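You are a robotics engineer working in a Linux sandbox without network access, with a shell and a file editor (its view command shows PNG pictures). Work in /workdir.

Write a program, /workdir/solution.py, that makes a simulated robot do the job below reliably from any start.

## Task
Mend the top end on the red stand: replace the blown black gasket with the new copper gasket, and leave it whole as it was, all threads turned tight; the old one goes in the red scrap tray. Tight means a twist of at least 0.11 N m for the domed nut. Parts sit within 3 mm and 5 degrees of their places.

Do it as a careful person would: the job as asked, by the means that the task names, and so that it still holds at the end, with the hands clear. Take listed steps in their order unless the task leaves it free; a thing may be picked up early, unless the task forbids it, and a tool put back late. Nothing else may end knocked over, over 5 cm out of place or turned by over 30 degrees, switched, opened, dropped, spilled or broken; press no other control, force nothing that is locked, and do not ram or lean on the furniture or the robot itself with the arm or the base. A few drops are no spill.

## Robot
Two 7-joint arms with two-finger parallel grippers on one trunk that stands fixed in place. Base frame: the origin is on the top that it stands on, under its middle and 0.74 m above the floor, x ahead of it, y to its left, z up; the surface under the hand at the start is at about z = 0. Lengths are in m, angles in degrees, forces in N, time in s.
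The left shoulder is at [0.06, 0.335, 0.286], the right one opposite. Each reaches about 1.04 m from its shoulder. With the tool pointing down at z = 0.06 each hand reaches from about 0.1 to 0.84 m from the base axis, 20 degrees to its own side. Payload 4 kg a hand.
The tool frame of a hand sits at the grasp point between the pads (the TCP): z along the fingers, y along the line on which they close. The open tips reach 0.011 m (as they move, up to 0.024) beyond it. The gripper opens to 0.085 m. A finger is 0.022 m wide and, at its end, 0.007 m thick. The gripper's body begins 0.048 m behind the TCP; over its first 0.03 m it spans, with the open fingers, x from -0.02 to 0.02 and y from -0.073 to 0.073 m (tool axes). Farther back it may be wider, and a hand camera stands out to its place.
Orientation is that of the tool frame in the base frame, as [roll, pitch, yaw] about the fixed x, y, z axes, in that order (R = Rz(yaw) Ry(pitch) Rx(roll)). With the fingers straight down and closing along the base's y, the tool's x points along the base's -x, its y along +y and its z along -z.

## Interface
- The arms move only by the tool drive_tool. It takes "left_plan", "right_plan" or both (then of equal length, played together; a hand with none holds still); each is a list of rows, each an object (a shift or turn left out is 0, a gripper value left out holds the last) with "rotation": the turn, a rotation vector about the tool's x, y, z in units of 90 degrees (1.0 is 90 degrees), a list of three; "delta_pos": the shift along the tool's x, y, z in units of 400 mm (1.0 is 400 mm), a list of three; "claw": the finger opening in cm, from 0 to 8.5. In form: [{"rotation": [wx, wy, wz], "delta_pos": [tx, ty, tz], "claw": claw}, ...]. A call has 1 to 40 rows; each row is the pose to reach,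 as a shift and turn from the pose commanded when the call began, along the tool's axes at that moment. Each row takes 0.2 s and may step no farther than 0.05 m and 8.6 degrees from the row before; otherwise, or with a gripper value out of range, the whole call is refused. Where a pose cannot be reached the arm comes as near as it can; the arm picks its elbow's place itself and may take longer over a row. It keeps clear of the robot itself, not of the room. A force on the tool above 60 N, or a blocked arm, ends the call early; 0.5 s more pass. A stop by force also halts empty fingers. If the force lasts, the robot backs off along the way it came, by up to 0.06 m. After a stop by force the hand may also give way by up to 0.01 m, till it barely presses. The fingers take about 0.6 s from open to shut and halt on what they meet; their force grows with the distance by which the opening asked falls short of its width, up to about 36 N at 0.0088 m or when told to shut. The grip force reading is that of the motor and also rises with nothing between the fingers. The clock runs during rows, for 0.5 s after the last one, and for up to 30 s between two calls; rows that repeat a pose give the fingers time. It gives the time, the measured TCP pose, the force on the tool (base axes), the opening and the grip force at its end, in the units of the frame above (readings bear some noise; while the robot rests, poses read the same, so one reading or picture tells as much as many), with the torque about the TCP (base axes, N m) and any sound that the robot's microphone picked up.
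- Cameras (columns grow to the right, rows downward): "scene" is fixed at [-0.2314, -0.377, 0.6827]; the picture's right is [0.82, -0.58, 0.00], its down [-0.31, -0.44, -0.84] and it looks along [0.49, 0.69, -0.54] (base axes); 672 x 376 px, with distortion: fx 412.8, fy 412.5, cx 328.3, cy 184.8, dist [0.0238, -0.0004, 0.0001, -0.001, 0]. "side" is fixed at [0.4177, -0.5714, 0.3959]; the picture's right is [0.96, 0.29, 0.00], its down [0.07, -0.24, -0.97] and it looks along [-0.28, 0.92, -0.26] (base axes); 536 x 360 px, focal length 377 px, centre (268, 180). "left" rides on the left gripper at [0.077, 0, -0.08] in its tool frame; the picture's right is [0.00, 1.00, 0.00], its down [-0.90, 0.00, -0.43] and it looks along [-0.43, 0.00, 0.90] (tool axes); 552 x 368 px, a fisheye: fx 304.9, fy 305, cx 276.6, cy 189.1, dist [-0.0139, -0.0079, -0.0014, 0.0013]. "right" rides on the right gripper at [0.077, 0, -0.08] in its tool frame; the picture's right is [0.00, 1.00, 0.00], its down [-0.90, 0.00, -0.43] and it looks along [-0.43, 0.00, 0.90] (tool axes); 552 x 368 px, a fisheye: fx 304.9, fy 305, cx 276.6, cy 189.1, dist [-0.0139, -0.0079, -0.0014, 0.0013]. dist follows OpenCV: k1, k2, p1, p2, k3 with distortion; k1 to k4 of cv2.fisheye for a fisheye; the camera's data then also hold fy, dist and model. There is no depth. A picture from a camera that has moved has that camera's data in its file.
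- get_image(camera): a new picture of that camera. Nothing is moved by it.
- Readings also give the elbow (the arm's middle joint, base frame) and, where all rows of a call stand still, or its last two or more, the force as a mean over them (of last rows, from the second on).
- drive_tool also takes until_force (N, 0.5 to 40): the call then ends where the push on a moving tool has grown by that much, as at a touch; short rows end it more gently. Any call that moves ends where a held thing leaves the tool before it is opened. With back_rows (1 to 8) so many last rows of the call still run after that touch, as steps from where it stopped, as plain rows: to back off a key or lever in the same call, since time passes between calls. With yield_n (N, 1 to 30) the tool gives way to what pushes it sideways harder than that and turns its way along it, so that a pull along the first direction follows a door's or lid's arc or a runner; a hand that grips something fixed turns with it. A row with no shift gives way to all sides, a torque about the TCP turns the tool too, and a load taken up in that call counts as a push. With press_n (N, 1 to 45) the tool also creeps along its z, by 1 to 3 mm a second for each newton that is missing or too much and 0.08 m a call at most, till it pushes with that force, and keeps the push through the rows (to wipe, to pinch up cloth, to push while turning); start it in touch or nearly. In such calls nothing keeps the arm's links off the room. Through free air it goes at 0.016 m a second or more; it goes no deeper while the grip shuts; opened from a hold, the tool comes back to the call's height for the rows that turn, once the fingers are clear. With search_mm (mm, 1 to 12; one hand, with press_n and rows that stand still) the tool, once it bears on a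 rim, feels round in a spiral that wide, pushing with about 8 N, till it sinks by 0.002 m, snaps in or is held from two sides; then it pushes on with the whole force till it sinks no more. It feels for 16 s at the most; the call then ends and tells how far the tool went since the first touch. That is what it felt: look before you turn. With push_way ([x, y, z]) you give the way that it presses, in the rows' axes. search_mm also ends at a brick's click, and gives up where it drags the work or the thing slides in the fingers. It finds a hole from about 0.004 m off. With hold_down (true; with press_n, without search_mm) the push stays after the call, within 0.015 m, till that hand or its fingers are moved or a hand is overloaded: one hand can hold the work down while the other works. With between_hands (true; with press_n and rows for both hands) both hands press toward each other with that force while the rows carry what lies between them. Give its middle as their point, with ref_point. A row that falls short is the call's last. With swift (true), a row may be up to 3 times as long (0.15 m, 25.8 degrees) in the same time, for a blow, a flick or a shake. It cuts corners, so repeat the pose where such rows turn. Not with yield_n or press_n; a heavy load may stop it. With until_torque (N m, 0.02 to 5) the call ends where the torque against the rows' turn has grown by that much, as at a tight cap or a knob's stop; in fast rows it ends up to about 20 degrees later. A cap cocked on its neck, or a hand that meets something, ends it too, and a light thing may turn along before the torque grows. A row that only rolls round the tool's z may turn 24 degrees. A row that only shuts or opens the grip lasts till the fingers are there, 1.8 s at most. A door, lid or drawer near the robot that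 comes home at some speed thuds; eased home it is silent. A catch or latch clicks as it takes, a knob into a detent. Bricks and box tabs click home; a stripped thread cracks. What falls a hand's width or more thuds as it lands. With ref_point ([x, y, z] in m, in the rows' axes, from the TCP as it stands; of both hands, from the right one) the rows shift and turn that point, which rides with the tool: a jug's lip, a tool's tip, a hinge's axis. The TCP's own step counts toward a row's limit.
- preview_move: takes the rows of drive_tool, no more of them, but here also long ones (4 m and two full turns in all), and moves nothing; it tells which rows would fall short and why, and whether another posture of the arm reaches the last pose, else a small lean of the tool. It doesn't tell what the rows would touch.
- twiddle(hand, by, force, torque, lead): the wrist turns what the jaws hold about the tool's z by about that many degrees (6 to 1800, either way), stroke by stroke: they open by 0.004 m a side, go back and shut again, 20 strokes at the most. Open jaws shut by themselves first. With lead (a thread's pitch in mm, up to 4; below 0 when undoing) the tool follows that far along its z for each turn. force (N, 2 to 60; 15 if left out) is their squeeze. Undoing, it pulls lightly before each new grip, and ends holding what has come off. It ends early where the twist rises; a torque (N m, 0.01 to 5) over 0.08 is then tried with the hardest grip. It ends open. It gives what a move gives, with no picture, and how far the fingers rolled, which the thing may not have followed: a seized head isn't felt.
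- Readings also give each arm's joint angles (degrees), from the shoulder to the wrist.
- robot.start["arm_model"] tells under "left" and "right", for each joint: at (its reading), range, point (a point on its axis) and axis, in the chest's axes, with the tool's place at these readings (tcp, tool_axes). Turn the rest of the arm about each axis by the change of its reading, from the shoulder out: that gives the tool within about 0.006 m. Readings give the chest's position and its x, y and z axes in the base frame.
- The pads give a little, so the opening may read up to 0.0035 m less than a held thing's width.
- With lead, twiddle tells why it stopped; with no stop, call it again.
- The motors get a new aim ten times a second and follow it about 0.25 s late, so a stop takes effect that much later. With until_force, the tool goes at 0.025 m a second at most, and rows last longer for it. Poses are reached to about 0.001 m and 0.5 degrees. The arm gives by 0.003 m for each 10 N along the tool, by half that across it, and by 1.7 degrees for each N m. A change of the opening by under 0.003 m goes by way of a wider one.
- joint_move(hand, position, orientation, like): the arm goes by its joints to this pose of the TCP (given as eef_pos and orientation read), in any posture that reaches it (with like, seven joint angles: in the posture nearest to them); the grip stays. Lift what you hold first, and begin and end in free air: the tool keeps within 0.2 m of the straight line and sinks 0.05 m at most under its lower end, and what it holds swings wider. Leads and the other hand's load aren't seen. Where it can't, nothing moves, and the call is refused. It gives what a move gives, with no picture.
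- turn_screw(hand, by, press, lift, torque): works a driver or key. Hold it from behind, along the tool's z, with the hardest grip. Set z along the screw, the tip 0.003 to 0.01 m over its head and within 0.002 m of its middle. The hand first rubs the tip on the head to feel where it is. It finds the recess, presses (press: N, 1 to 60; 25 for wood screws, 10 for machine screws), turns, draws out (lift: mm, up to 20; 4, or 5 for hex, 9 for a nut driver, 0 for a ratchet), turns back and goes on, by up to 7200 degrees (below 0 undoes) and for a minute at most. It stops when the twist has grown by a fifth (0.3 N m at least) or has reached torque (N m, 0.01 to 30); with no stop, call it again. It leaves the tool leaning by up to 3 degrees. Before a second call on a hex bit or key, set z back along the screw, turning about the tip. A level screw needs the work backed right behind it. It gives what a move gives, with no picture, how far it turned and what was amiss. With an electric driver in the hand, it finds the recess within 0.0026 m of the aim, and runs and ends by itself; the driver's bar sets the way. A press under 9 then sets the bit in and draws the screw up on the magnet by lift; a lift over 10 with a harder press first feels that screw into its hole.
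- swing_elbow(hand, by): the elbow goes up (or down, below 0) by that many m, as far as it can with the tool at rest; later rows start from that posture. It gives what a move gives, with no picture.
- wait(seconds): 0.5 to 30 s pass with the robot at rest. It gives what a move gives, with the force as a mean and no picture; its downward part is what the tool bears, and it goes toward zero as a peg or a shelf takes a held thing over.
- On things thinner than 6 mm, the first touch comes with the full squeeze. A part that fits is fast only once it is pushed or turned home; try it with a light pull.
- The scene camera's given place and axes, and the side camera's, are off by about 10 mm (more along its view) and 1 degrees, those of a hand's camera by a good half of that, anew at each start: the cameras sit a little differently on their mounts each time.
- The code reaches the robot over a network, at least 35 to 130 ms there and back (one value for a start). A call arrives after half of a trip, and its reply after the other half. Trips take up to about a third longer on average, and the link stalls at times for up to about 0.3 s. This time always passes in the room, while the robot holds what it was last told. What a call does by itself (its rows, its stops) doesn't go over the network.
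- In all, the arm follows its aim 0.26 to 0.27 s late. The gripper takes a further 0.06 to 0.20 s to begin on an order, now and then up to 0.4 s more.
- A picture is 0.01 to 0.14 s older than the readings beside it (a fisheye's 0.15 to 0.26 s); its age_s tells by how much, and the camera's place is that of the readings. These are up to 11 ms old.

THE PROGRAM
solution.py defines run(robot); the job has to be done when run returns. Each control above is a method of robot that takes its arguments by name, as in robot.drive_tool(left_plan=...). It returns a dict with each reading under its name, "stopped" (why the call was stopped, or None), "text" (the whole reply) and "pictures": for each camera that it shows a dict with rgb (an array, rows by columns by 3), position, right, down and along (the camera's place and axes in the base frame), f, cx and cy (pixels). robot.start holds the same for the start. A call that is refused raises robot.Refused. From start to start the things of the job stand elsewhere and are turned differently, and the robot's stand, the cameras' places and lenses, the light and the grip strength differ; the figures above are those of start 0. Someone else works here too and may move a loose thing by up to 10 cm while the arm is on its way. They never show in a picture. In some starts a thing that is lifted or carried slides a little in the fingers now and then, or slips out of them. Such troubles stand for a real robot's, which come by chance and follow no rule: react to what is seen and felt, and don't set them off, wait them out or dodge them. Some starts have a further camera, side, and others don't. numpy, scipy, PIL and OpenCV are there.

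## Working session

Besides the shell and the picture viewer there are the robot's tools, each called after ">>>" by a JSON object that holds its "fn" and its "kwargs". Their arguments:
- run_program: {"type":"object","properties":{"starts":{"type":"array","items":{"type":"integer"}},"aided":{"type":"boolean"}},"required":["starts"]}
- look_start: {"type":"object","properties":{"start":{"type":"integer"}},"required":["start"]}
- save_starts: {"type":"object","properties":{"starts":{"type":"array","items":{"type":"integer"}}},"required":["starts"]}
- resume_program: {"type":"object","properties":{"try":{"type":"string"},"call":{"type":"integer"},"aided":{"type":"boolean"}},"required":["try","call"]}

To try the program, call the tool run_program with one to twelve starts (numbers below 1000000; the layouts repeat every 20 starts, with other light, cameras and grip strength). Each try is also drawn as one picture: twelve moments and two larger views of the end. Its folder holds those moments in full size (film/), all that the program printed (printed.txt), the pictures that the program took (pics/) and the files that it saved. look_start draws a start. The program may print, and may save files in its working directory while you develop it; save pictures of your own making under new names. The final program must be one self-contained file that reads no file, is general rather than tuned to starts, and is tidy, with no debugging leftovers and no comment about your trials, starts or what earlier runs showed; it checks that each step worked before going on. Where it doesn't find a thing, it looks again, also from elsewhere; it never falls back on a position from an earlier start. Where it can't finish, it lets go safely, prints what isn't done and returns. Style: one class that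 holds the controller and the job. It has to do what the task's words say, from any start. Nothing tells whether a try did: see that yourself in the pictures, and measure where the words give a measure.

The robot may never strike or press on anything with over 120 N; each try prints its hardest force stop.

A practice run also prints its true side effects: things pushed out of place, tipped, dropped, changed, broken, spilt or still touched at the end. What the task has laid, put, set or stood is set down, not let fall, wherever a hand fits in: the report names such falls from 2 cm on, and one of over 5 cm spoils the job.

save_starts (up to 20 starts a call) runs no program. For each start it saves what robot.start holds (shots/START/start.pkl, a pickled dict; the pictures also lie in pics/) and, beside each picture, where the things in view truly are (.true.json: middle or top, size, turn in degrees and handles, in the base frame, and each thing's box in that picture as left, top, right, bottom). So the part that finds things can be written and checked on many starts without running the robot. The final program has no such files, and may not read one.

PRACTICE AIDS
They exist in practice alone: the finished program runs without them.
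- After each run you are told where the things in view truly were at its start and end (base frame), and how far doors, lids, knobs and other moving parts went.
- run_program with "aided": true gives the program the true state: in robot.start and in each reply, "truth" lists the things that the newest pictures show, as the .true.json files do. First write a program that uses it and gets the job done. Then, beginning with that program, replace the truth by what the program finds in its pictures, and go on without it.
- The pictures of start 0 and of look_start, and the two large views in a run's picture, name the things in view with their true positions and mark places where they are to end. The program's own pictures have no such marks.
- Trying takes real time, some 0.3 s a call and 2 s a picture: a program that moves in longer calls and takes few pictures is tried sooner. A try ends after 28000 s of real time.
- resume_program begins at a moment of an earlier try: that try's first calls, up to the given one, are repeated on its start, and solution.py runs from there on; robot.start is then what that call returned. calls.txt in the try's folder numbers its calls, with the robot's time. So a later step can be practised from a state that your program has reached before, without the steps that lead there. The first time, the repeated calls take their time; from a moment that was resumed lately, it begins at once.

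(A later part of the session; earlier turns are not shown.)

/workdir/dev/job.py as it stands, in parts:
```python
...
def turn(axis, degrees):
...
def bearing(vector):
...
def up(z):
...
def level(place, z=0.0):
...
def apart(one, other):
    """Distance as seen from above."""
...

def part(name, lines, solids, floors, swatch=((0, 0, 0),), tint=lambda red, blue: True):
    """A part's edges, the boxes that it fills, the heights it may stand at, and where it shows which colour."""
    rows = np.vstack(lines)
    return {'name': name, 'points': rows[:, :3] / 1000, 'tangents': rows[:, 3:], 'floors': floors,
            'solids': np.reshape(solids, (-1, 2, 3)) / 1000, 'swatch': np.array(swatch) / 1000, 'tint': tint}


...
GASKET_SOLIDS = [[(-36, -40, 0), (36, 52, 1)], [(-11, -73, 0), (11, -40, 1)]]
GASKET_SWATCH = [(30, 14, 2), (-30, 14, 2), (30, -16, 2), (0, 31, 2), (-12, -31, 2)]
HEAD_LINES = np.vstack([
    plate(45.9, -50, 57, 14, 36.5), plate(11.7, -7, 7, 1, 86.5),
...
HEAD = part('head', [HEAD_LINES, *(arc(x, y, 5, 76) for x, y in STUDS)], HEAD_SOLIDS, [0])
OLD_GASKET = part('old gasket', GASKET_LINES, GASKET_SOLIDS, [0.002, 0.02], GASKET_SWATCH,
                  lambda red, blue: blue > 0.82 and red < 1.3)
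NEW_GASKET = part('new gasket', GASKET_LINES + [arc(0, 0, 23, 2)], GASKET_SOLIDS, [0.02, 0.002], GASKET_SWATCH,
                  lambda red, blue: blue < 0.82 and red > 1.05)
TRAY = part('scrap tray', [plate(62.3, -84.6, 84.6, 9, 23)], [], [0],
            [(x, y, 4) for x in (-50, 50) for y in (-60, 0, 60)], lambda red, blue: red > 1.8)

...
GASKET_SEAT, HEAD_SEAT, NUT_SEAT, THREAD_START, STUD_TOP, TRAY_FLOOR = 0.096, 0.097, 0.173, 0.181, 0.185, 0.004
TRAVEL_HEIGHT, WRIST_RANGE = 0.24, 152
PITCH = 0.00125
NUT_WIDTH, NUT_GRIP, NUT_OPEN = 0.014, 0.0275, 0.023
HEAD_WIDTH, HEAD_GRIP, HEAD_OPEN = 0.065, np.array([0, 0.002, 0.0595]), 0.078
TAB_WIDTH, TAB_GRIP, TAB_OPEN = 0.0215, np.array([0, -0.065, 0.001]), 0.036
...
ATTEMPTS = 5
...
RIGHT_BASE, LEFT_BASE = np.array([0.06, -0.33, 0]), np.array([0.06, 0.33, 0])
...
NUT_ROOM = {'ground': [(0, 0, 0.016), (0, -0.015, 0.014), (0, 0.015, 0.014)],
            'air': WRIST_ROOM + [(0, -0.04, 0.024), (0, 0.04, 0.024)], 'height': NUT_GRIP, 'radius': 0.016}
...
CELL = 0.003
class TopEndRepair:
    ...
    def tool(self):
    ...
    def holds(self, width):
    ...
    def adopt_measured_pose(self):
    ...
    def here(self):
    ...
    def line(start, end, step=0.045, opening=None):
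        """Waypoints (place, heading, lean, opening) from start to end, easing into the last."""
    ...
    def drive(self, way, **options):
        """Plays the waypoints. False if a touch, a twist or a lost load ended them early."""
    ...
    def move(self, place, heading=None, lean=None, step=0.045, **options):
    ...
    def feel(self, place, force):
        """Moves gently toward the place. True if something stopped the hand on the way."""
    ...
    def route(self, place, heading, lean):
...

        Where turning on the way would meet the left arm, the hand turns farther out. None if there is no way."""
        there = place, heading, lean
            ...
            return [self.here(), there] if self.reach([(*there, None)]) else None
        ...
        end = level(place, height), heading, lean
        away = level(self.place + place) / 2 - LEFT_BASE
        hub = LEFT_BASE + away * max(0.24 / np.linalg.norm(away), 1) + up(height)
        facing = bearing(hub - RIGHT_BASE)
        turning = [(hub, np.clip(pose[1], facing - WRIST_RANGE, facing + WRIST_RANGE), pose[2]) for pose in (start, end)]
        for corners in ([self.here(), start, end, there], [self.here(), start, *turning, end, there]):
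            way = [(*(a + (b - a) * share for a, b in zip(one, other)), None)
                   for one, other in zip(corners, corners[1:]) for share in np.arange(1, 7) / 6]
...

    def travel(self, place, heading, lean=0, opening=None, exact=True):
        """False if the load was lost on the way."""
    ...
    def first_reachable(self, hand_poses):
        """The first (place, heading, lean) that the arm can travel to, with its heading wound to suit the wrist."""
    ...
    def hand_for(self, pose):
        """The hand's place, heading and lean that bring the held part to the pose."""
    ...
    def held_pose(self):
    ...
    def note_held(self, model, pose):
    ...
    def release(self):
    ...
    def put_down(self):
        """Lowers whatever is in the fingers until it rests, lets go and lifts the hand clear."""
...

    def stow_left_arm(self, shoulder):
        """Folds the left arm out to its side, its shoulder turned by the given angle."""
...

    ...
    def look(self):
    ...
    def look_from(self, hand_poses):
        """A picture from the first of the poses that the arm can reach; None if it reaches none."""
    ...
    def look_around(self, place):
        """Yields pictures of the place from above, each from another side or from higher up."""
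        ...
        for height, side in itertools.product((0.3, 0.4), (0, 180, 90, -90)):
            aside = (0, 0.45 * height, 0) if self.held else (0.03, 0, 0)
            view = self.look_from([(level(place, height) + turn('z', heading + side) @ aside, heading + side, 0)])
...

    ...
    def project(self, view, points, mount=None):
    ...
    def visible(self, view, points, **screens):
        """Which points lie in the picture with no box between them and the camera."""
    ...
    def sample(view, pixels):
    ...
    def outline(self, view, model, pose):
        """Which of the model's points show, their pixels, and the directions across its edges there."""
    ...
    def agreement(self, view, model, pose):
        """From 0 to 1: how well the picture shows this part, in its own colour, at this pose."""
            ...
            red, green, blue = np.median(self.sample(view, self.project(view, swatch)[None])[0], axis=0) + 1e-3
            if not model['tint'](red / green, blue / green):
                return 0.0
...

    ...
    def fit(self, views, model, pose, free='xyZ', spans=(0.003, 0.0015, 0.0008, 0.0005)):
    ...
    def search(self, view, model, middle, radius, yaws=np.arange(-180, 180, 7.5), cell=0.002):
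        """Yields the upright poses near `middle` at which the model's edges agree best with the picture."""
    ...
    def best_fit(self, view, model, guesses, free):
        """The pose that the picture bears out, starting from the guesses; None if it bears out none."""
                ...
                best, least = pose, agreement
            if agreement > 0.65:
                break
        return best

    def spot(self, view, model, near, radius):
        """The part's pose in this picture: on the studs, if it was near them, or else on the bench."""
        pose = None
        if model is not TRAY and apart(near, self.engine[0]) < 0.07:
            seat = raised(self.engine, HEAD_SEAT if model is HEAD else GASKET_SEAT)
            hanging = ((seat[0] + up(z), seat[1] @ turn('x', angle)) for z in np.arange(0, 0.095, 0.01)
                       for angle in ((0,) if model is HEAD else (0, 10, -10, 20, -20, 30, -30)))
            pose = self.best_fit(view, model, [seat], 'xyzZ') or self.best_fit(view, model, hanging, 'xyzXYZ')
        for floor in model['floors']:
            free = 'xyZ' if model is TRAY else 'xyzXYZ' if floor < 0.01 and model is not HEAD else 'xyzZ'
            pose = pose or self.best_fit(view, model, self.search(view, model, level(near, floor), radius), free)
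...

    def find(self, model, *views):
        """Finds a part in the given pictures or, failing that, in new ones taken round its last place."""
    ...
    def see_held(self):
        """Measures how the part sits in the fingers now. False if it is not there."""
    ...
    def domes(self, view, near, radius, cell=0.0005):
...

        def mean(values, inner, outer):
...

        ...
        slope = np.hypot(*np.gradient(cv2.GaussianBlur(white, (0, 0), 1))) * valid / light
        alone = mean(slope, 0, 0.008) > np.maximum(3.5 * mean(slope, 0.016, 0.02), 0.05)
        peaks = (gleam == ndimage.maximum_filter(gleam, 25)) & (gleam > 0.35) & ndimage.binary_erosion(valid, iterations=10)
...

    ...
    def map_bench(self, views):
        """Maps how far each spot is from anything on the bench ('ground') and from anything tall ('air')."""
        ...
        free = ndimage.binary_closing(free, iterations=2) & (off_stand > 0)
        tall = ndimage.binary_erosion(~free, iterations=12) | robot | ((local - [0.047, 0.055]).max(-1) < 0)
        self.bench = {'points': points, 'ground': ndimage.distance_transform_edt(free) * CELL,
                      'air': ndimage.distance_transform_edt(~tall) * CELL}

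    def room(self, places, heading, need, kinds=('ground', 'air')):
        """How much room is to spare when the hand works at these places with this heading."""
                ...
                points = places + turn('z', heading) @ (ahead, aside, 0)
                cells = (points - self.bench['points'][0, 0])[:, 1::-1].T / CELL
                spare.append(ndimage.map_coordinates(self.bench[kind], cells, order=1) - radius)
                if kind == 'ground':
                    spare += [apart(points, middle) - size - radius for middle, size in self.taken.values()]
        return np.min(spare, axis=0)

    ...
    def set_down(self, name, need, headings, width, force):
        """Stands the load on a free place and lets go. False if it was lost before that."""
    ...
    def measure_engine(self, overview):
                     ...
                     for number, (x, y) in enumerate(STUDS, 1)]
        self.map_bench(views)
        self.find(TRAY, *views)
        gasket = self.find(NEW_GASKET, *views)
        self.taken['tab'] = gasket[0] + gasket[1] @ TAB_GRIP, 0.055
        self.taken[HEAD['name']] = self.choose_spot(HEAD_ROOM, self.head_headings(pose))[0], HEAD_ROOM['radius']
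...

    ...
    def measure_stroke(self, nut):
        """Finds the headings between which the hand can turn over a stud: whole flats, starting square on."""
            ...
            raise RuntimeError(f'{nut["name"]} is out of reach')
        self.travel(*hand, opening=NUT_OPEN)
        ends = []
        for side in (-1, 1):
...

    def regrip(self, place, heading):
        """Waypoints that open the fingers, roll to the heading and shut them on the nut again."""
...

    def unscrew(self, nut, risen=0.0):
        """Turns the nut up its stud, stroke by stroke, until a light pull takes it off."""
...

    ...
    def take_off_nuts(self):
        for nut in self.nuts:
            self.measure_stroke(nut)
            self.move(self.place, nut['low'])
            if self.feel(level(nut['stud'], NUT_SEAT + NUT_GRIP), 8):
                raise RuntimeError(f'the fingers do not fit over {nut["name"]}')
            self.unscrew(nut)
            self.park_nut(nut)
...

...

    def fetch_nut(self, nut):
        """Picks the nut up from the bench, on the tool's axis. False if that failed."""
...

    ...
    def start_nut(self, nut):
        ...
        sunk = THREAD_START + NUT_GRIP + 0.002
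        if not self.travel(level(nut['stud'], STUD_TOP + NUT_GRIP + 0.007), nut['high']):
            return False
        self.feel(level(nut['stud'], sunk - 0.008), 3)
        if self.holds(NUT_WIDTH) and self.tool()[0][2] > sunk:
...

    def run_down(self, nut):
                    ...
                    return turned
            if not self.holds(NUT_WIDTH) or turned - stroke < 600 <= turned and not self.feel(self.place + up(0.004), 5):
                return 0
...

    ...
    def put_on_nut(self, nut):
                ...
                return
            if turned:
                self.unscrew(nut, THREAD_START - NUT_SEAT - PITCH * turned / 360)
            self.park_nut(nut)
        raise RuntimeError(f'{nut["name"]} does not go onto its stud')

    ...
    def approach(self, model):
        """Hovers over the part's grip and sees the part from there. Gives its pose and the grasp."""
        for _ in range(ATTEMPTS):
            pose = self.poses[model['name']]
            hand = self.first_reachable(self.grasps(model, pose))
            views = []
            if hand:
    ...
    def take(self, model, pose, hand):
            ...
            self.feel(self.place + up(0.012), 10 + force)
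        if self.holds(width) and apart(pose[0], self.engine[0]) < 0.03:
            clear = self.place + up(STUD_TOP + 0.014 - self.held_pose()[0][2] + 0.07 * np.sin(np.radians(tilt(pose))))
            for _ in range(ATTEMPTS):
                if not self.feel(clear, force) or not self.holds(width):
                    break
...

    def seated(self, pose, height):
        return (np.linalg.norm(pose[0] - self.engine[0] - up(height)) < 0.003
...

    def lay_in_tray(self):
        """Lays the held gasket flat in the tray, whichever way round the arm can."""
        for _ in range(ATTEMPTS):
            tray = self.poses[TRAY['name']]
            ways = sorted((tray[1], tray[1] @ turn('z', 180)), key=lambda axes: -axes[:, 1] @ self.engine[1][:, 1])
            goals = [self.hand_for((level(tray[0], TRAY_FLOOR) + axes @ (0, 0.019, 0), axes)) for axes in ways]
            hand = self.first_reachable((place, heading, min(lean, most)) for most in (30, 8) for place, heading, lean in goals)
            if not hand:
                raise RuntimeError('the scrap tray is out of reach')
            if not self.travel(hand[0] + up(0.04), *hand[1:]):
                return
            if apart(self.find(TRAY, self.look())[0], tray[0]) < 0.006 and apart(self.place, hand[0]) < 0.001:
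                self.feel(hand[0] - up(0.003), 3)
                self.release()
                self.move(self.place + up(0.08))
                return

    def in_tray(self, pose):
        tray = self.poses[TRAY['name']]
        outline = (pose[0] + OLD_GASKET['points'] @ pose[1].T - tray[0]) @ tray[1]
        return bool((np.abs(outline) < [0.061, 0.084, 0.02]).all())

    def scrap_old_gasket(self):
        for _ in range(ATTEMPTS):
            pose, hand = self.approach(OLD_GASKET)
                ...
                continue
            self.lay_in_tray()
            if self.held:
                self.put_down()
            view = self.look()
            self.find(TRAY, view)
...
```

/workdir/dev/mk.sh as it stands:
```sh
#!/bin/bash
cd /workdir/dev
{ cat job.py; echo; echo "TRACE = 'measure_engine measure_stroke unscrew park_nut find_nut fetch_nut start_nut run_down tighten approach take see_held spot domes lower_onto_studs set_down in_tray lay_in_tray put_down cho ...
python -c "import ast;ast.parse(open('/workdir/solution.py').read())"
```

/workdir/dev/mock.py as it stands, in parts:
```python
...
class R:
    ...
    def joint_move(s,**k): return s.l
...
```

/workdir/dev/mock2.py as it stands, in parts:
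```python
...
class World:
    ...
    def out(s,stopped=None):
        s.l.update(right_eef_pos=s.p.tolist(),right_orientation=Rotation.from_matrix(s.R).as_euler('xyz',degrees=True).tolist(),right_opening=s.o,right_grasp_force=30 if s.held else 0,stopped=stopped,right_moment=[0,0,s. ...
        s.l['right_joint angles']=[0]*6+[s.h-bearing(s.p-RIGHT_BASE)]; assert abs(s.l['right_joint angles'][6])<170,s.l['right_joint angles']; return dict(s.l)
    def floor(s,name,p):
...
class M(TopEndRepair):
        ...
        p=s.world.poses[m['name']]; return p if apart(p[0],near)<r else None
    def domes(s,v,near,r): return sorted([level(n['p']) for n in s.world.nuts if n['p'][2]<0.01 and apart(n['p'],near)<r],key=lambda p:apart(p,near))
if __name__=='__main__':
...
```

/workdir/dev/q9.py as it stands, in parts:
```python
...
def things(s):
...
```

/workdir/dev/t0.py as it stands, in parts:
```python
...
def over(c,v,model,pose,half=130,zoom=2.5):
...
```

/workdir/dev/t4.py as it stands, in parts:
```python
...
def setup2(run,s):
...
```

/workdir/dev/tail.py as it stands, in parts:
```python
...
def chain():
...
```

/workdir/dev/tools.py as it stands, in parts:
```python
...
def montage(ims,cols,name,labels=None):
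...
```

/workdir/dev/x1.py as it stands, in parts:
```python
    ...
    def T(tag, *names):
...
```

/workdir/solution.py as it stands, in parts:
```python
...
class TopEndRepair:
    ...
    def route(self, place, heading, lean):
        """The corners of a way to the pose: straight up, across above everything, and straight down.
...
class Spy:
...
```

```bash
cd /workdir/dev; cp job.py job_v1.py; cat > p1.py <<'E'
s=open('job.py').read()
def rep(a,b,n=1):
    global s
    assert s.count(a)==n,(s.count(a),a); s=s.replace(a,b)
# tints with brightness
rep("tint=lambda red, blue: True","tint=lambda red, blue, light: True")
rep("lambda red, blue: blue > 0.82 and red < 1.3)","lambda red, blue, light: blue > 0.82 and red < 1.3 and light < DARK)")
rep("lambda red, blue: blue < 0.82 and red > 1.05)","lambda red, blue, light: blue < 0.82 and red > 1.05)")
rep("lambda red, blue: red > 1.8)","lambda red, blue, light: red > 1.8)")
rep("model['tint'](red / green, blue / green)","model['tint'](red / green, blue / green, green)")
rep("GASKET_SWATCH = [(30, 14, 2), (-30, 14, 2), (30, -16, 2), (0, 31, 2), (-12, -31, 2)]\n",
    "GASKET_SWATCH = [(30, 14, 2), (-30, 14, 2), (30, -16, 2), (0, 31, 2), (-12, -31, 2)]\n"
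    "GASKET_RIM = np.array([(x, 49.2, 0) for x in range(-20, 21, 5)]) / 1000\n"
    "DARK = 1.1    # between black gasket and bare metal, as a share of the picture's middle brightness\n")
# hub
rep('''        Where turning on the way would meet the left arm, the hand turns farther out. None if there is no way."""''',
    '''        Close to either shoulder the hand does its turning farther out. None if there is no way."""''')
rep('''        away = level(self.place + place) / 2 - LEFT_BASE
        hub = LEFT_BASE + away * max(0.24 / np.linalg.norm(away), 1) + up(height)
        facing = bearing(hub - RIGHT_BASE)
        turning = [(hub, np.clip(pose[1], facing - WRIST_RANGE, facing + WRIST_RANGE), pose[2]) for pose in (start, end)]
        for corners in ([self.here(), start, end, there], [self.here(), start, *turning, end, there]):
''','''        hub = (self.place + place) / 2
        for base, least in ((RIGHT_BASE, 0.42), (LEFT_BASE, 0.24)):
            hub = level(base + (hub - base) * max(least / apart(hub, base), 1), height)
        facing = bearing(hub - RIGHT_BASE)
        turning = [(hub, np.clip(pose[1], facing - WRIST_RANGE, facing + WRIST_RANGE), pose[2]) for pose in (start, end)]
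        choices = [[self.here(), start, end, there], [self.here(), start, *turning, end, there]]
        if min(apart(self.place, RIGHT_BASE), apart(place, RIGHT_BASE)) < 0.36 and abs(heading - self.heading) > 60:
            choices.reverse()
        for corners in choices:
''')
rep('''    def stow_left_arm(self, shoulder):''','''    def untwist(self):
        """Brings the elbow back over the arm if the shoulder has swung round. For the empty hand."""
        if abs(self.reading['right_joint angles'][0] - bearing(self.place - RIGHT_BASE)) > 75:
            self.move(level(self.place, 0.42))
            self.reading = self.robot.joint_move(hand='right', position=[0.36, -0.03, 0.42], orientation=[180, 0, 90],
                                                 like=[45, 15, 0, 70, 0, 95, 45])
            self.adopt_measured_pose()

    def stow_left_arm(self, shoulder):''')
rep("aside = (0, 0.45 * height, 0) if self.held","aside = (0, 0.6 * height, 0) if self.held")
rep("np.maximum(3.5 * mean(slope, 0.016, 0.02), 0.05)","np.maximum(2 * mean(slope, 0.016, 0.02), 0.04)")
# nuts
rep('''        self.travel(*hand, opening=NUT_OPEN)
        ends = []''','''        self.travel(*hand, opening=None if self.holds(NUT_WIDTH) else NUT_OPEN)
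        ends = []''')
a=s.index("    def unscrew(self"); b=s.index("    def fetch_nut(self")
s=s[:a]+'''    def comes_off(self, nut):
        """Pulls lightly on the gripped nut. True if it follows the hand past the end of the thread."""
        self.feel(level(nut['stud'], THREAD_START + NUT_GRIP + 0.009), 5)
        return self.holds(NUT_WIDTH) and self.tool()[0][2] > THREAD_START + NUT_GRIP + 0.005

    def unscrew(self, nut, height):
        """Turns the nut up its stud from that height, stroke by stroke, until it is off or the fingers find none."""
        stroke = nut['high'] - nut['low']
        for turned in np.arange(0, 3300, stroke):
            place = level(nut['stud'], min(height + PITCH * turned / 360, THREAD_START) + NUT_GRIP)
            end = place + up(PITCH * stroke / 360 + 0.0012)
            self.drive(self.regrip(place, nut['low']) + self.line((place, nut['low'], 0), (end, nut['high'], 0))
                       + [(end, nut['high'], 0, None)])
            if not self.holds(NUT_WIDTH) or end[2] > THREAD_START + NUT_GRIP - 0.0006 and self.comes_off(nut):
                return
        raise RuntimeError(f'{nut["name"]} does not come off')

    def take_from_stud(self, nut, height):
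        """Unscrews the nut that stands at that height on its stud. False if there is none."""
        self.measure_stroke(nut)
        self.move(self.place, nut['low'])
        if not self.feel(level(nut['stud'], height + NUT_GRIP), 8):
            self.unscrew(nut, height)
        return self.holds(NUT_WIDTH)

    def park_nut(self, nut):
        """Stands the held nut on the bench and notes how it looks there. If it is lost, finds it again."""
        for _ in range(ATTEMPTS):
            parked = self.holds(NUT_WIDTH) and self.set_down(nut['name'], NUT_ROOM, np.arange(-180, 180, 15), NUT_WIDTH, 2.5)
            nut.update(place=level(self.tool()[0]), heading=self.heading)
            if parked:
                self.travel(level(self.place, 0.08), self.heading)
                domes = self.domes(self.look(), nut['place'], 0.005)
                if domes:
                    nut['gleam'] = domes[0] - nut['place']
                    return
            if apart(nut['place'], nut['stud']) > 0.02 or not self.take_from_stud(nut, THREAD_START):
                break
        self.find_nut(nut)

    def take_off_nuts(self):
        for nut in self.nuts:
            if not self.take_from_stud(nut, NUT_SEAT):
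                raise RuntimeError(f'the fingers get no hold of {nut["name"]}')
            self.park_nut(nut)

    def stray(self, place):
        """Whether a dome at this place is new: on what was bare bench or in the tray, and no known nut."""
        tray = self.poses[TRAY['name']]
        bare = self.room(place[None], 0, {'ground': [(0, 0, 0.004)]}, ['ground'], crowd=())[0] > 0
        return ((bare or (np.abs((place - tray[0]) @ tray[1])[:2] < [0.055, 0.077]).all())
                and all(apart(place, middle) > 0.012 for middle, _ in self.taken.values()))

    def find_nut(self, nut):
        """Looks for a nut that is not where it was left, and for a heading with room to take it."""
        self.taken.pop(nut['name'], None)
        for view in self.look_around(nut['place']):
            for place in filter(self.stray, self.domes(view, nut['place'], 0.25)):
                room = {heading: self.room(place[None], heading, NUT_ROOM, ['air'])[0] for heading in range(-180, 180, 15)}
                headings = sorted((heading for heading in room if room[heading] > -0.005), key=lambda heading: -min(
                    room[heading], self.room(place[None], heading, NUT_ROOM)[0] + 0.02))
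                hand = self.first_reachable((level(place, NUT_GRIP), heading, 0) for heading in headings[:8])
                if hand:
                    self.travel(level(place, 0.08), hand[1], opening=0.03)
                    for place in self.domes(self.look(), place, 0.012)[:1]:
                        nut.update(place=place, heading=hand[1], gleam=None)
                        self.taken[nut['name']] = place, NUT_ROOM['radius']
                        return
        raise RuntimeError(f'{nut["name"]} is nowhere to be seen')

'''+s[b:]
rep('''    def room(self, places, heading, need, kinds=('ground', 'air')):''','''    def room(self, places, heading, need, kinds=('ground', 'air'), crowd=None):''')
rep('''                    spare += [apart(points, middle) - size - radius for middle, size in self.taken.values()]''',
    '''                    spare += [apart(points, middle) - size - radius
                              for middle, size in (self.taken.values() if crowd is None else crowd)]''')
rep('''        tall = ndimage.binary_erosion(~free, iterations=12) | robot | ((local - [0.047, 0.055]).max(-1) < 0)
''','''        tray = self.poses[TRAY['name']]
        low = free | (np.abs((points - tray[0]) @ tray[1])[..., :2] < [0.066, 0.088]).all(-1)
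        tall = ndimage.binary_erosion(~low, iterations=12) | robot | ((local - [0.047, 0.055]).max(-1) < 0)
''')
rep('''        self.map_bench(views)
        self.find(TRAY, *views)
''','''        self.find(TRAY, *views)
        self.map_bench(views)
''')
rep('''        if not self.travel(level(nut['stud'], STUD_TOP + NUT_GRIP + 0.007), nut['high']):
            return False
        self.feel(''','''        self.measure_stroke(nut)
        if not (self.holds(NUT_WIDTH) and self.move(self.place, nut['high'])
                and self.travel(level(nut['stud'], STUD_TOP + NUT_GRIP + 0.007), nut['high'])):
            return False
        self.feel(''')
rep("turned - stroke < 600 <= turned and not self.feel(self.place + up(0.004), 5):","turned - stroke < 600 <= turned and self.comes_off(nut):")
rep('''            if turned:
                self.unscrew(nut, THREAD_START - NUT_SEAT - PITCH * turned / 360)
''','''            if self.holds(NUT_WIDTH) and apart(self.place, nut['stud']) < 0.004 and not self.comes_off(nut):
                self.unscrew(nut, self.tool()[0][2] - NUT_GRIP - 0.001)
''')
rep('''        for _ in range(ATTEMPTS):
            pose = self.poses[model['name']]
''','''        for _ in range(ATTEMPTS):
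            self.untwist()
            pose = self.poses[model['name']]
''')
rep('''        if self.holds(width) and apart(pose[0], self.engine[0]) < 0.03:
            clear =''','''        if self.holds(width) and apart(pose[0], self.engine[0]) < 0.03:
            if model is HEAD and self.seated(self.poses[OLD_GASKET['name']], GASKET_SEAT):
                self.leave_gasket()
            clear =''')
rep('''    def seated(self, pose, height):''','''    def leave_gasket(self):
        """Raises the held head most of the way up the studs. If the old gasket comes along, starts over."""
        low, heading = self.place, self.heading
        rim = self.gasket_seat[0] + GASKET_RIM @ self.gasket_seat[1].T
        for _ in range(ATTEMPTS):
            self.feel(low + up(0.06), 15)
            view = self.look()
            shown = self.project(view, rim[self.visible(view, rim)])
            if not self.holds(HEAD_WIDTH) or not len(shown) or np.median(self.sample(view, shown[None])) < DARK:
                return
            self.feel(low - up(0.014), 8)
            self.feel(low - up(0.008), 25)
            self.drive([(self.place + (x, y, 0), heading + angle, 0, None) for x, y, angle in (
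                (0.002, 0, 0), (-0.002, 0, 0), (0, 0.002, 0), (0, -0.002, 0), (0, 0, 3), (0, 0, -3), (0, 0, 0)) for _ in range(3)])

    def seated(self, pose, height):''')
a=s.index("    def lay_in_tray(self"); b=s.index("    def in_tray(self")
s=s[:a]+'''    def lay_in_tray(self):
        """Lays the held gasket flat in the tray, whichever way round the arm can. False if it is not let go there."""
        for _ in range(ATTEMPTS):
            tray = self.find(TRAY)
            if not self.holds(TAB_WIDTH) or not self.see_held():
                return False
            ways = sorted((tray[1], tray[1] @ turn('z', 180)), key=lambda axes: -axes[:, 1] @ self.engine[1][:, 1])
            goals = [self.hand_for((level(tray[0], TRAY_FLOOR) + axes @ (0, 0.019, 0), axes)) for axes in ways]
            hand = self.first_reachable((place, heading, min(lean, most)) for most in (30, 8) for place, heading, lean in goals)
            if not hand:
                raise RuntimeError('the scrap tray is out of reach')
            if not self.travel(hand[0] + up(0.04), *hand[1:]):
                return False
            still = self.best_fit(self.look(), TRAY, [tray], 'xyZ')
            if still and apart(still[0], tray[0]) < 0.008:
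                self.feel(hand[0] - up(0.003), 3)
                if not self.see_held():
                    return False
                if self.in_tray(self.held_pose()):
                    self.release()
                    return True
        return False

'''+s[b:]
rep('''            self.lay_in_tray()
            if self.held:
                self.put_down()
            view = self.look()''','''            if not self.lay_in_tray():
                self.put_down()
            self.move(level(self.place, max(self.place[2], 0.2)))
            view = self.look()''')
open('job.py','w').write(s)
E
python p1.py; grep -n "crowd" job.py
```

```text
602:    def room(self, places, heading, need, kinds=('ground', 'air'), crowd=None):
612:                              for middle, size in (self.taken.values() if crowd is None else crowd)]
771:        bare = self.room(place[None], 0, {'ground': [(0, 0, 0.004)]}, ['ground'], crowd=())[0] > 0
```

```bash
cd /workdir/dev; cat > p2.py <<'E'
s=open('job.py').read()
def rep(a,b,n=1):
    global s
    assert s.count(a)==n,(s.count(a),a); s=s.replace(a,b)
rep('''    def room(self, places, heading, need, kinds=('ground', 'air'), crowd=None):''','''    def clearance(self, kind, points):
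        return ndimage.map_coordinates(self.bench[kind], (points - self.bench['points'][0, 0])[:, 1::-1].T / CELL, order=1)

    def room(self, places, heading, need, kinds=('ground', 'air')):''')
rep('''                cells = (points - self.bench['points'][0, 0])[:, 1::-1].T / CELL
                spare.append(ndimage.map_coordinates(self.bench[kind], cells, order=1) - radius)
''','''                spare.append(self.clearance(kind, points) - radius)
''')
rep('''                    spare += [apart(points, middle) - size - radius
                              for middle, size in (self.taken.values() if crowd is None else crowd)]''','''                    spare += [apart(points, middle) - size - radius for middle, size in self.taken.values()]''')
rep('''        bare = self.room(place[None], 0, {'ground': [(0, 0, 0.004)]}, ['ground'], crowd=())[0] > 0
        return ((bare or (np.abs((place - tray[0]) @ tray[1])[:2] < [0.055, 0.077]).all())
''','''        inside = (np.abs((place - tray[0]) @ tray[1])[:2] < [0.055, 0.077]).all()
        return ((inside or self.clearance('ground', place[None])[0] > 0.004)
''')
rep('''            if not self.holds(NUT_WIDTH) or end[2] > THREAD_START + NUT_GRIP - 0.0006 and self.comes_off(nut):
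''','''            nearly_off = height + PITCH * (turned + stroke) / 360 > THREAD_START - 0.0018
            if not self.holds(NUT_WIDTH) or nearly_off and self.comes_off(nut):
''')
rep('''            aside = (0, 0.6 * height, 0) if self.held else (0.03, 0, 0)
            view = self.look_from([(level(place, height) + turn('z', heading + side) @ aside, heading + side, 0)])
''','''            offsets = [(0, 0.55 * height, 0), (0, -0.55 * height, 0)] if self.held else [(0.03, 0, 0)]
            spots = [level(place, height) + turn('z', heading + side) @ offset for offset in offsets]
            view = self.look_from((spot, heading + side, 0) for spot in sorted(spots, key=lambda spot: -spot[0]))
''')
open('job.py','w').write(s)
E
python p2.py; cat > t8.py <<'E'
from t4 import *
for s in (31,39,47,48,57,60,61,64):
    c,P=setup2('014',s); out=[]
    known=c.poses['scrap tray']
    for i,p in enumerate(P):
        if p['tag'] in('take.see_held','scrap_old_gasket.approach') and p['right_eef_pos'][2]>0.2 and (0.02<p['right_opening']<0.04) and len(out)<2:
            c.held=None; c.reading=p
            if p['right_opening']<0.025: c.note_held(OLD_GASKET,(level(c.engine[0],0.198),c.engine[1]))
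            v=view(c,p); f=c.spot(v,TRAY,known[0],0.03)
            out.append(f and (((f[0]-known[0])[:2]*1e3).round(1).tolist(),round(c.agreement(v,TRAY,f),2),float(c.outline(v,TRAY,f)[0].mean().round(2))))
    print(s,out)
E
python t8.py
```

```text
31 [([-7.2, -4.5], 0.72, 0.6), ([-8.1, -4.2], 0.72, 0.59)]
39 [([-2.2, -1.7], 0.99, 0.46), ([-4.1, 15.5], 0.66, 0.28)]
47 [([-10.5, -6.6], 0.72, 0.61), ([-1.5, 15.9], 0.67, 0.26)]
48 [([-8.9, -1.4], 0.85, 0.49), None]
57 [([-2.2, -1.8], 0.97, 0.57), ([-9.6, 15.0], 0.62, 0.4)]
60 [([-10.0, -2.8], 0.77, 0.59), ([8.2, 17.2], 0.66, 0.3)]
61 [([0.5, -0.5], 0.85, 0.53), ([0.1, -0.2], 0.96, 0.23)]
64 [([-1.9, -1.5], 0.98, 0.46), ([29.0, 4.6], 0.59, 0.29)]
```

```bash
cd /workdir/dev; cat > t8.py <<'E'
from t4 import *
ims=[]
for s in (31,39,47,48,57,60,61,64):
    c,P=setup2('014',s); out=[]
    known=c.poses['scrap tray']; T=things(s)['scrap tray']; T=(level(T['top']),turn('z',T['yaw']+90))
    for i,p in enumerate(P):
        if p['tag'] in('take.see_held','scrap_old_gasket.approach') and p['right_eef_pos'][2]>0.2 and (0.02<p['right_opening']<0.04) and len(out)<2:
            c.held=None; c.reading=p
            if p['right_opening']<0.025: c.note_held(OLD_GASKET,(level(c.engine[0],0.198),c.engine[1]))
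            v=view(c,p); f=c.fit([v],TRAY,known)
            out.append(f and (((f[0]-T[0])[:2]*1e3).round(1).tolist(),round(c.agreement(v,TRAY,f),2),float(c.outline(v,TRAY,f)[0].mean().round(2))))
            if s in (31,47,64): ims.append(over(c,v,TRAY,T,130,1.6))
    print(s,((known[0]-T[0])[:2]*1e3).round(1),out)
montage(ims,3,'a')
E
python t8.py
```

```text
31 [-1.9  0.3] [([-2.6, -2.2], 0.99, 0.41), ([-2.6, -0.5], 0.99, 0.4)]
39 [-1.  -0.2] [([-0.1, -1.9], 0.98, 0.43), ([-1.1, -2.1], 0.0, 0.12)]
47 [-2.7  1. ] [([-3.4, 0.2], 0.99, 0.41), ([-2.7, 0.1], 0.0, 0.11)]
48 [0.2 0.6] [([-0.0, -0.7], 0.98, 0.42), ([-1.2, -1.4], 0.0, 0.13)]
57 [0.3 1. ] [([0.8, -0.8], 0.98, 0.49), ([-1.0, -0.9], 0.99, 0.21)]
60 [0.9 2.1] [([-1.0, 0.3], 0.99, 0.45), ([1.8, 1.1], 0.0, 0.16)]
61 [-0.7  0.1] [([-0.2, -0.3], 0.85, 0.53), ([-0.6, -0.2], 0.96, 0.23)]
64 [-0.8 -0.1] [([-2.6, -1.6], 0.98, 0.46), ([-0.9, -1.3], 0.0, 0.14)]
```

View /workdir/pics/a.png

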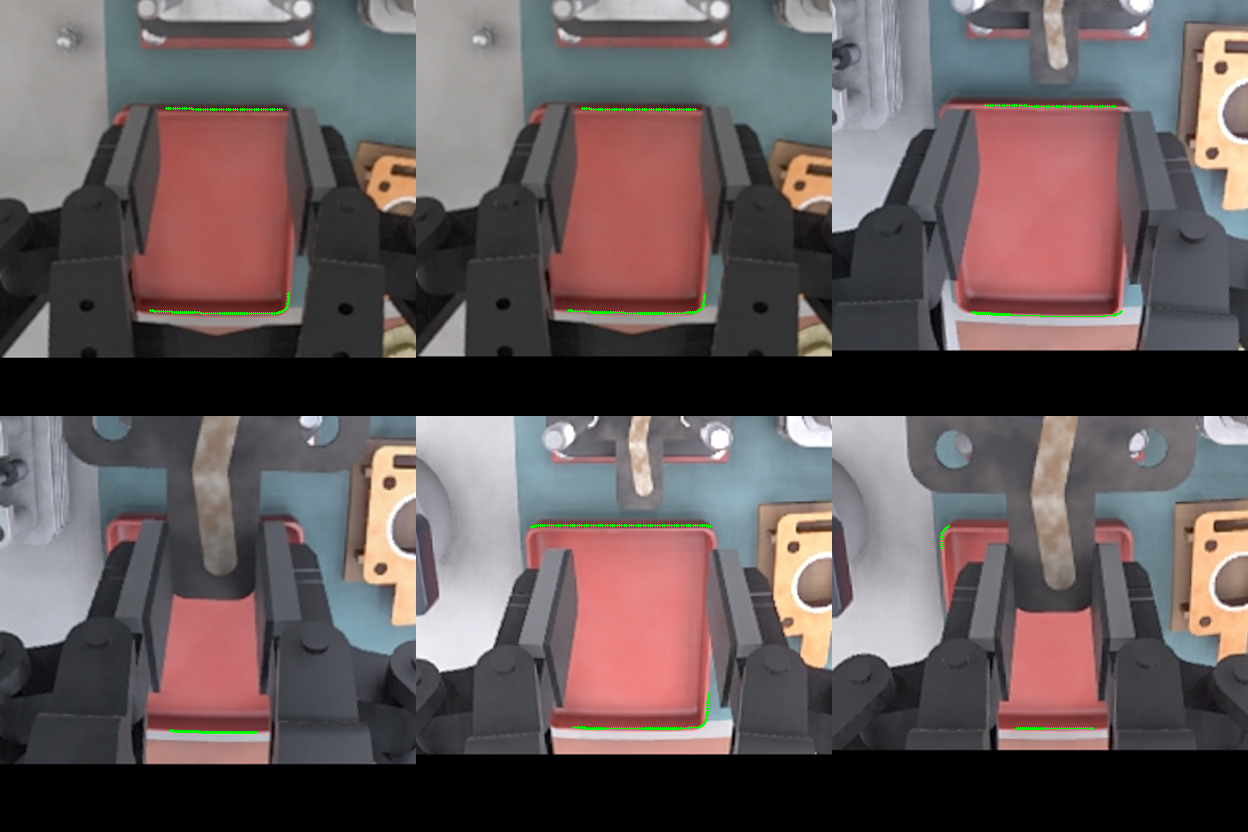

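```bash
cd /workdir/dev; cat > p3.py <<'E'
s=open('job.py').read()
def rep(a,b,n=1):
    global s
    assert s.count(a)==n,(s.count(a),a); s=s.replace(a,b)
rep("            if agreement > 0.65:\n","            if agreement > (0.9 if model is TRAY else 0.65):\n")
rep('''        pose = None
        if model is not TRAY and apart(near, self.engine[0]) < 0.07:
''','''        pose = None
        if model is TRAY:
            known = [self.poses[TRAY['name']]] if TRAY['name'] in self.poses else []
            return self.best_fit(view, TRAY, itertools.chain(known, self.search(view, TRAY, level(near), 0.33)), 'xyZ')
        if apart(near, self.engine[0]) < 0.07:
''')
rep("free = 'xyZ' if model is TRAY else 'xyzXYZ' if floor < 0.01","free = 'xyzXYZ' if floor < 0.01")
open('job.py','w').write(s)
s=open('mock2.py').read()
s=s.replace("s.l['right_joint angles']=[0]*6+","s.l['right_joint angles']=[bearing(s.p-RIGHT_BASE)]+[0]*5+")
s=s.replace("    def domes(s,v,near,r)","    def leave_gasket(s): pass\n    def domes(s,v,near,r)")
open('mock2.py','w').write(s)
E
python p3.py; sed -i "s/^{ cat job.py; echo; echo \"TRACE = '/{ cat job.py; echo; echo \"TRACE = 'leave_gasket take_from_stud comes_off /" mk.sh; ./mk.sh; SOL=1 python mock2.py 1 8 17 1,370 1,150 1,800 2>&1 | tail -20 | cut -c1-300
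```

```text
nut 1 is tight: 0.42 N m
nut 2 is tight: 0.42 N m
nut 3 is tight: 0.42 N m
nut 4 is tight: 0.42 N m
The top end is mended.
17 854 269 300 [('nut drop', np.float64(0.0)), ('nut drop', np.float64(0.0)), ('nut drop', np.float64(0.0)), ('nut drop', np.float64(0.0)), ('head', np.float64(0.0)), ('old gasket', np.float64(0.0)), ('new gasket', np.float64(0.0)), ('head', np.float64(0.0))] [-39, -39, -39, -39]
nut 1 is tight: 0.42 N m
nut 2 is tight: 0.42 N m
nut 3 is tight: 0.42 N m
nut 4 is tight: 0.42 N m
The top end is mended.
1 875 281 300 [('nut drop', np.float64(0.0)), ('nut drop', np.float64(0.0)), ('nut drop', np.float64(0.0)), ('nut drop', np.float64(0.0)), ('head', np.float64(0.0)), ('old gasket', np.float64(0.1239)), ('old gasket', np.float64(0.0)), ('new gasket', np.float64(0.0)), ('head', np.float64(-0.0))] [-39
Stopped: nut 2 is nowhere to be seen. Not done: take off the nuts, lift off the head, put the old gasket in the scrap tray, lay the new gasket, put the head back, screw on the nuts, check that the nuts are tight, inspect the work.
1 218 55 300 [('nut drop', np.float64(0.0)), ('nut drop', np.float64(0.2085))] [0, 0, 0, 0]
nut 1 is tight: 0.42 N m
nut 2 is tight: 0.42 N m
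nut 3 is tight: 0.42 N m
nut 4 is tight: 0.42 N m
The top end is mended.
1 853 271 300 [('nut drop', np.float64(0.0)), ('nut drop', np.float64(0.0)), ('nut drop', np.float64(0.0)), ('nut drop', np.float64(0.0)), ('head', np.float64(0.0)), ('old gasket', np.float64(0.0)), ('new gasket', np.float64(0.0)), ('head', np.float64(0.0))] [-39, -39, -39, -39]
```

```bash
cd /workdir/dev; cat t1.py | head -40; cat > t9.py <<'E'
from t4 import *
for s in (31,39,47,48,57,60,61,64):
    c,P=setup2('014',s); T=things(s)['scrap tray']; T=(level(T['top']),turn('z',T['yaw']+90)); out=[]
    c.poses.pop('scrap tray')
    for p in P[:6]:
        v=view(c,p); t=time.time(); f=c.spot(v,TRAY,c.engine[0],0.03)
        out.append(f and (((f[0]-T[0])[:2]*1e3).round().tolist(),round(c.agreement(v,TRAY,f),2),float(c.outline(v,TRAY,f)[0].mean().round(2))))
    print(s,out,round(time.time()-t,1))
E
python t9.py
```

```text
from t0 import *
RUNS=[('012',s) for s in (1,23,50,19,17,24,46,7,8)]+[('008',s) for s in (0,9,11,15)]
class Rep(TopEndRepair):
    def stow_left_arm(s,a): pass
    def first_reachable(s,h): return next(iter(h))
    def travel(s,*a,**k): return True
    def look(s):
        p=s.queue.pop(0); s.robot.p=p; s.reading=p; v=super().look(); v['rgb']=p['rgb']; v['tag']=p['tag']; s.seen.append(v); return v
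def survey(run,s):
    P=load(f'{run}_start{s}'); p=dict(P[0]); c=Rep(Fake(p)); c.queue=list(P[:6]); c.seen=[]
    t=time.time(); ok=c.measure_engine(c.look()); return c,ok,time.time()-t,P
if __name__=='__main__':
  ims=[];S={}
  for run,s in RUNS:
    try: c,ok,dt,P=survey(run,s)
    except Exception as e:
        import traceback; traceback.print_exc(); continue
    T=things(s); print(s,ok,round(dt,1),end=' ')
    if not ok: print(); continue
    g=T['new copper gasket']; G=np.array(g['centre'])+turn('z',g['yaw']+90)@[0,0.0105,-0.001]
    print('eng',((c.engine[0]-eng(s))*1e3)[:2].round(1),round(bearing(c.engine[1][:,0]),1),'agr',[round(c.agreement(v,ENGINE,c.engine),2) for v in c.seen],
      'tray',((c.poses['scrap tray'][0]-T['scrap tray']['top'])*1e3)[:2].round(1),'gask',((c.poses['new gasket'][0]-G)*1e3).round(1),'head',(c.taken['head'][0]-c.engine[0]).round(3)[:2])
    S[s]=(c.mount,c.engine,dict(c.poses),c.bench,dict(c.taken))
    spots=[]
    for n in range(4):
        pl,h,_=c.choose_spot(NUT_ROOM,np.arange(-180,180,15)); c.taken[n]=level(pl),0.016; spots.append((pl,h))
    grid=np.arange(-110,111)*CELL
    im,_=c.from_above(c.seen[0],c.engine[0],grid); im2,ok2=c.from_above(c.seen[4],c.engine[0],grid)
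    im=np.where(_[...,None],im,im2); im=np.clip((np.maximum(im,0)/2.5)**0.7*255,0,255).astype(np.uint8)
    im=cv2.resize(im,None,fx=2,fy=2,interpolation=cv2.INTER_CUBIC)
    for key,col in(('ground',(255,255,0)),('air',(255,0,255))):
        cs,_=cv2.findContours(cv2.resize((c.bench[key]>0).astype(np.uint8),None,fx=2,fy=2,interpolation=0),cv2.RETR_LIST,cv2.CHAIN_APPROX_NONE); cv2.drawContours(im,cs,-1,col,1)
    px=lambda p: tuple(np.rint(((p-c.engine[0])[:2]/CELL+110)*2).astype(int))
    for m,r in c.taken.values(): cv2.circle(im,px(m),int(r/CELL*2),(0,255,0),1)
    for pl,h in spots: cv2.line(im,px(pl),px(pl+turn('z',h)@[0.08,0,0]),(255,255,255),1)
    ims.append(im[::-1])
  pickle.dump(S,open('S.pkl','wb'))
  montage(ims[:6],3,'a'); montage(ims[6:],4,'b')
31 [([-2.0, 0.0], 0.95, 1.0), ([-0.0, -0.0], 0.97, 1.0), ([-1.0, -1.0], 0.9, 0.95), ([1.0, -0.0], 0.96, 1.0), ([1.0, 0.0], 0.96, 1.0), None] 0.9
39 [([-1.0, -0.0], 0.96, 1.0), ([-1.0, -0.0], 0.97, 1.0), ([1.0, -1.0], 0.89, 0.94), ([0.0, -1.0], 0.97, 1.0), ([-1.0, -1.0], 0.96, 1.0), None] 0.9
47 [([-3.0, 1.0], 0.95, 1.0), ([-1.0, 0.0], 0.97, 1.0), ([-2.0, 0.0], 0.91, 0.95), ([-3.0, 1.0], 0.96, 1.0), ([-1.0, 0.0], 0.96, 1.0), None] 0.7
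48 [([0.0, 1.0], 0.95, 1.0), ([-0.0, 0.0], 0.97, 1.0), ([-2.0, -9.0], 0.74, 0.93), ([-1.0, 0.0], 0.97, 1.0), ([-0.0, 0.0], 0.95, 1.0), None] 0.7
57 [([0.0, 1.0], 0.96, 1.0), ([0.0, 0.0], 0.97, 1.0), ([-1.0, -11.0], 0.8, 0.97), ([-2.0, -0.0], 0.95, 1.0), ([-0.0, 0.0], 0.96, 1.0), None] 0.6
60 [([1.0, 2.0], 0.96, 1.0), ([1.0, 1.0], 0.96, 1.0), ([1.0, 2.0], 0.79, 0.92), ([3.0, 1.0], 0.95, 1.0), ([5.0, 1.0], 0.93, 1.0), None] 0.6
61 [([-1.0, 0.0], 0.94, 1.0), ([-1.0, -1.0], 0.9, 1.0), ([2.0, 16.0], 0.81, 0.78), ([2.0, -0.0], 0.91, 1.0), ([1.0, -1.0], 0.85, 1.0), None] 0.7
64 [([-1.0, -0.0], 0.96, 1.0), ([-0.0, -0.0], 0.97, 1.0), ([-1.0, -9.0], 0.82, 0.94), ([0.0, -1.0], 0.97, 1.0), ([-0.0, -1.0], 0.96, 1.0), None] 0.8
```

```bash
cd /workdir/dev; cat > x2.py <<'E'

def run(robot):
    spy = Spy(robot); c = TopEndRepair(spy)
    try:
        c.stow_left_arm(45)
        P = lambda *a: np.array(a) / 1000
        c.travel(P(186, 37, 220), 90, 15, exact=False)
        c.travel(P(173, -34, 110), -90, 15, exact=False)
        c.travel(P(295, -166, 123), 78, 10, exact=False)
        print(c.reading['right_joint angles'], c.route(P(186, 37, 215), 90, 15) is not None)
        c.travel(P(173, -34, 110), -90, 15, exact=False)
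        c.move(P(173, -34, 240)); c.move(P(295, -166, 240), 78, 10); c.move(P(295, -166, 123))
        print(c.reading['right_joint angles'])
        c.untwist(); print(c.reading['right_joint angles'], c.here(), c.reading['t'])
        c.travel(P(295, -166, 123), 78, 10, exact=False)
        print(c.reading['right_joint angles'], c.route(P(186, 37, 215), 90, 15) is not None)
    except Exception:
        print(traceback.format_exc()[-900:])
E
./mk.sh; cat x2.py >> ../solution.py
```

```text
(no output)
```

>>> {"fn": "run_program", "kwargs": {"starts": [57]}}

```text
start 57: the program ran to its end; ended at 74 s after 21 calls; force stops 0; side effects: none; picture: runs/017_start57/film.png
truly, at the start (base frame, m): new copper gasket middle [0.306, -0.109, 0.021], turned -101.0 degrees; finned cylinder head middle [0.184, 0.108, 0.129], turned -90.0 degrees; camshaft middle [0.185, 0.115, 0.151], turned -90.0 degrees; rocker carrier middle [0.185, 0.105, 0.162], turned -90.0 degrees; domed nut middle [0.161, 0.134, 0.182], turned -90.0 degrees; domed nut middle [0.209, 0.134, 0.182], turned -90.0 degrees; domed nut middle [0.161, 0.076, 0.182], turned -90.0 degrees; domed nut middle [0.209, 0.076, 0.182], turned -90.0 degrees; blown black gasket middle [0.185, 0.095, 0.097], turned -90.0 degrees; scrap tray top [0.172, -0.085, 0.004], turned -90.0 degrees; top end leaflet middle [0.496, 0.034, 0.133], turned -87.0 degrees; wooden gasket rest middle [0.309, -0.094, 0.01], turned -101.0 degrees; steel parts pan middle [0.315, 0.28, 0.008], turned -90.0 degrees
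truly, at the end (base frame, m): new copper gasket middle [0.306, -0.109, 0.021], turned -101.0 degrees; finned cylinder head middle [0.184, 0.108, 0.129], turned -90.0 degrees; camshaft middle [0.185, 0.115, 0.151], turned -90.0 degrees; rocker carrier middle [0.185, 0.105, 0.162], turned -90.0 degrees; domed nut middle [0.161, 0.134, 0.182], turned -90.0 degrees; domed nut middle [0.209, 0.134, 0.182], turned -90.0 degrees; domed nut middle [0.161, 0.076, 0.182], turned -90.0 degrees; domed nut middle [0.209, 0.076, 0.182], turned -90.0 degrees; blown black gasket middle [0.185, 0.095, 0.097], turned -90.0 degrees; scrap tray top [0.172, -0.085, 0.004], turned -90.0 degrees; wooden gasket rest middle [0.309, -0.094, 0.01], turned -101.0 degrees; black starter ratchet middle [0.25, -0.25, 0.005], turned -90.0 degrees; ramp plate middle [0.35, -0.25, 0.007], turned -90.0 degrees; long steel sleeve middle [0.175, -0.255, 0.02], turned -90.0 degrees; red scrap tray middle [0.172, -0.085, 0.012], turned -90.0 degrees; roller sheave middle [0.34, -0.365, 0.022], turned -90.0 degrees
[46.4, 12.3, 23.9, 137.7, -29.0, 28.2, 80.0] True
[145.5, -47.9, 87.1, 138.3, 61.1, 52.1, -20.5]
[44.3, 15.4, -0.6, 67.5, 0.0, 96.9, 45.3] (array([ 0.3604, -0.0302,  0.4204]), np.float64(90.1), 0) 69.1
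[29.2, 12.1, 3.4, 137.0, -19.4, 26.2, 69.1] True
```

```bash
cd /workdir/dev; ./mk.sh
```

```text
(no output)
```

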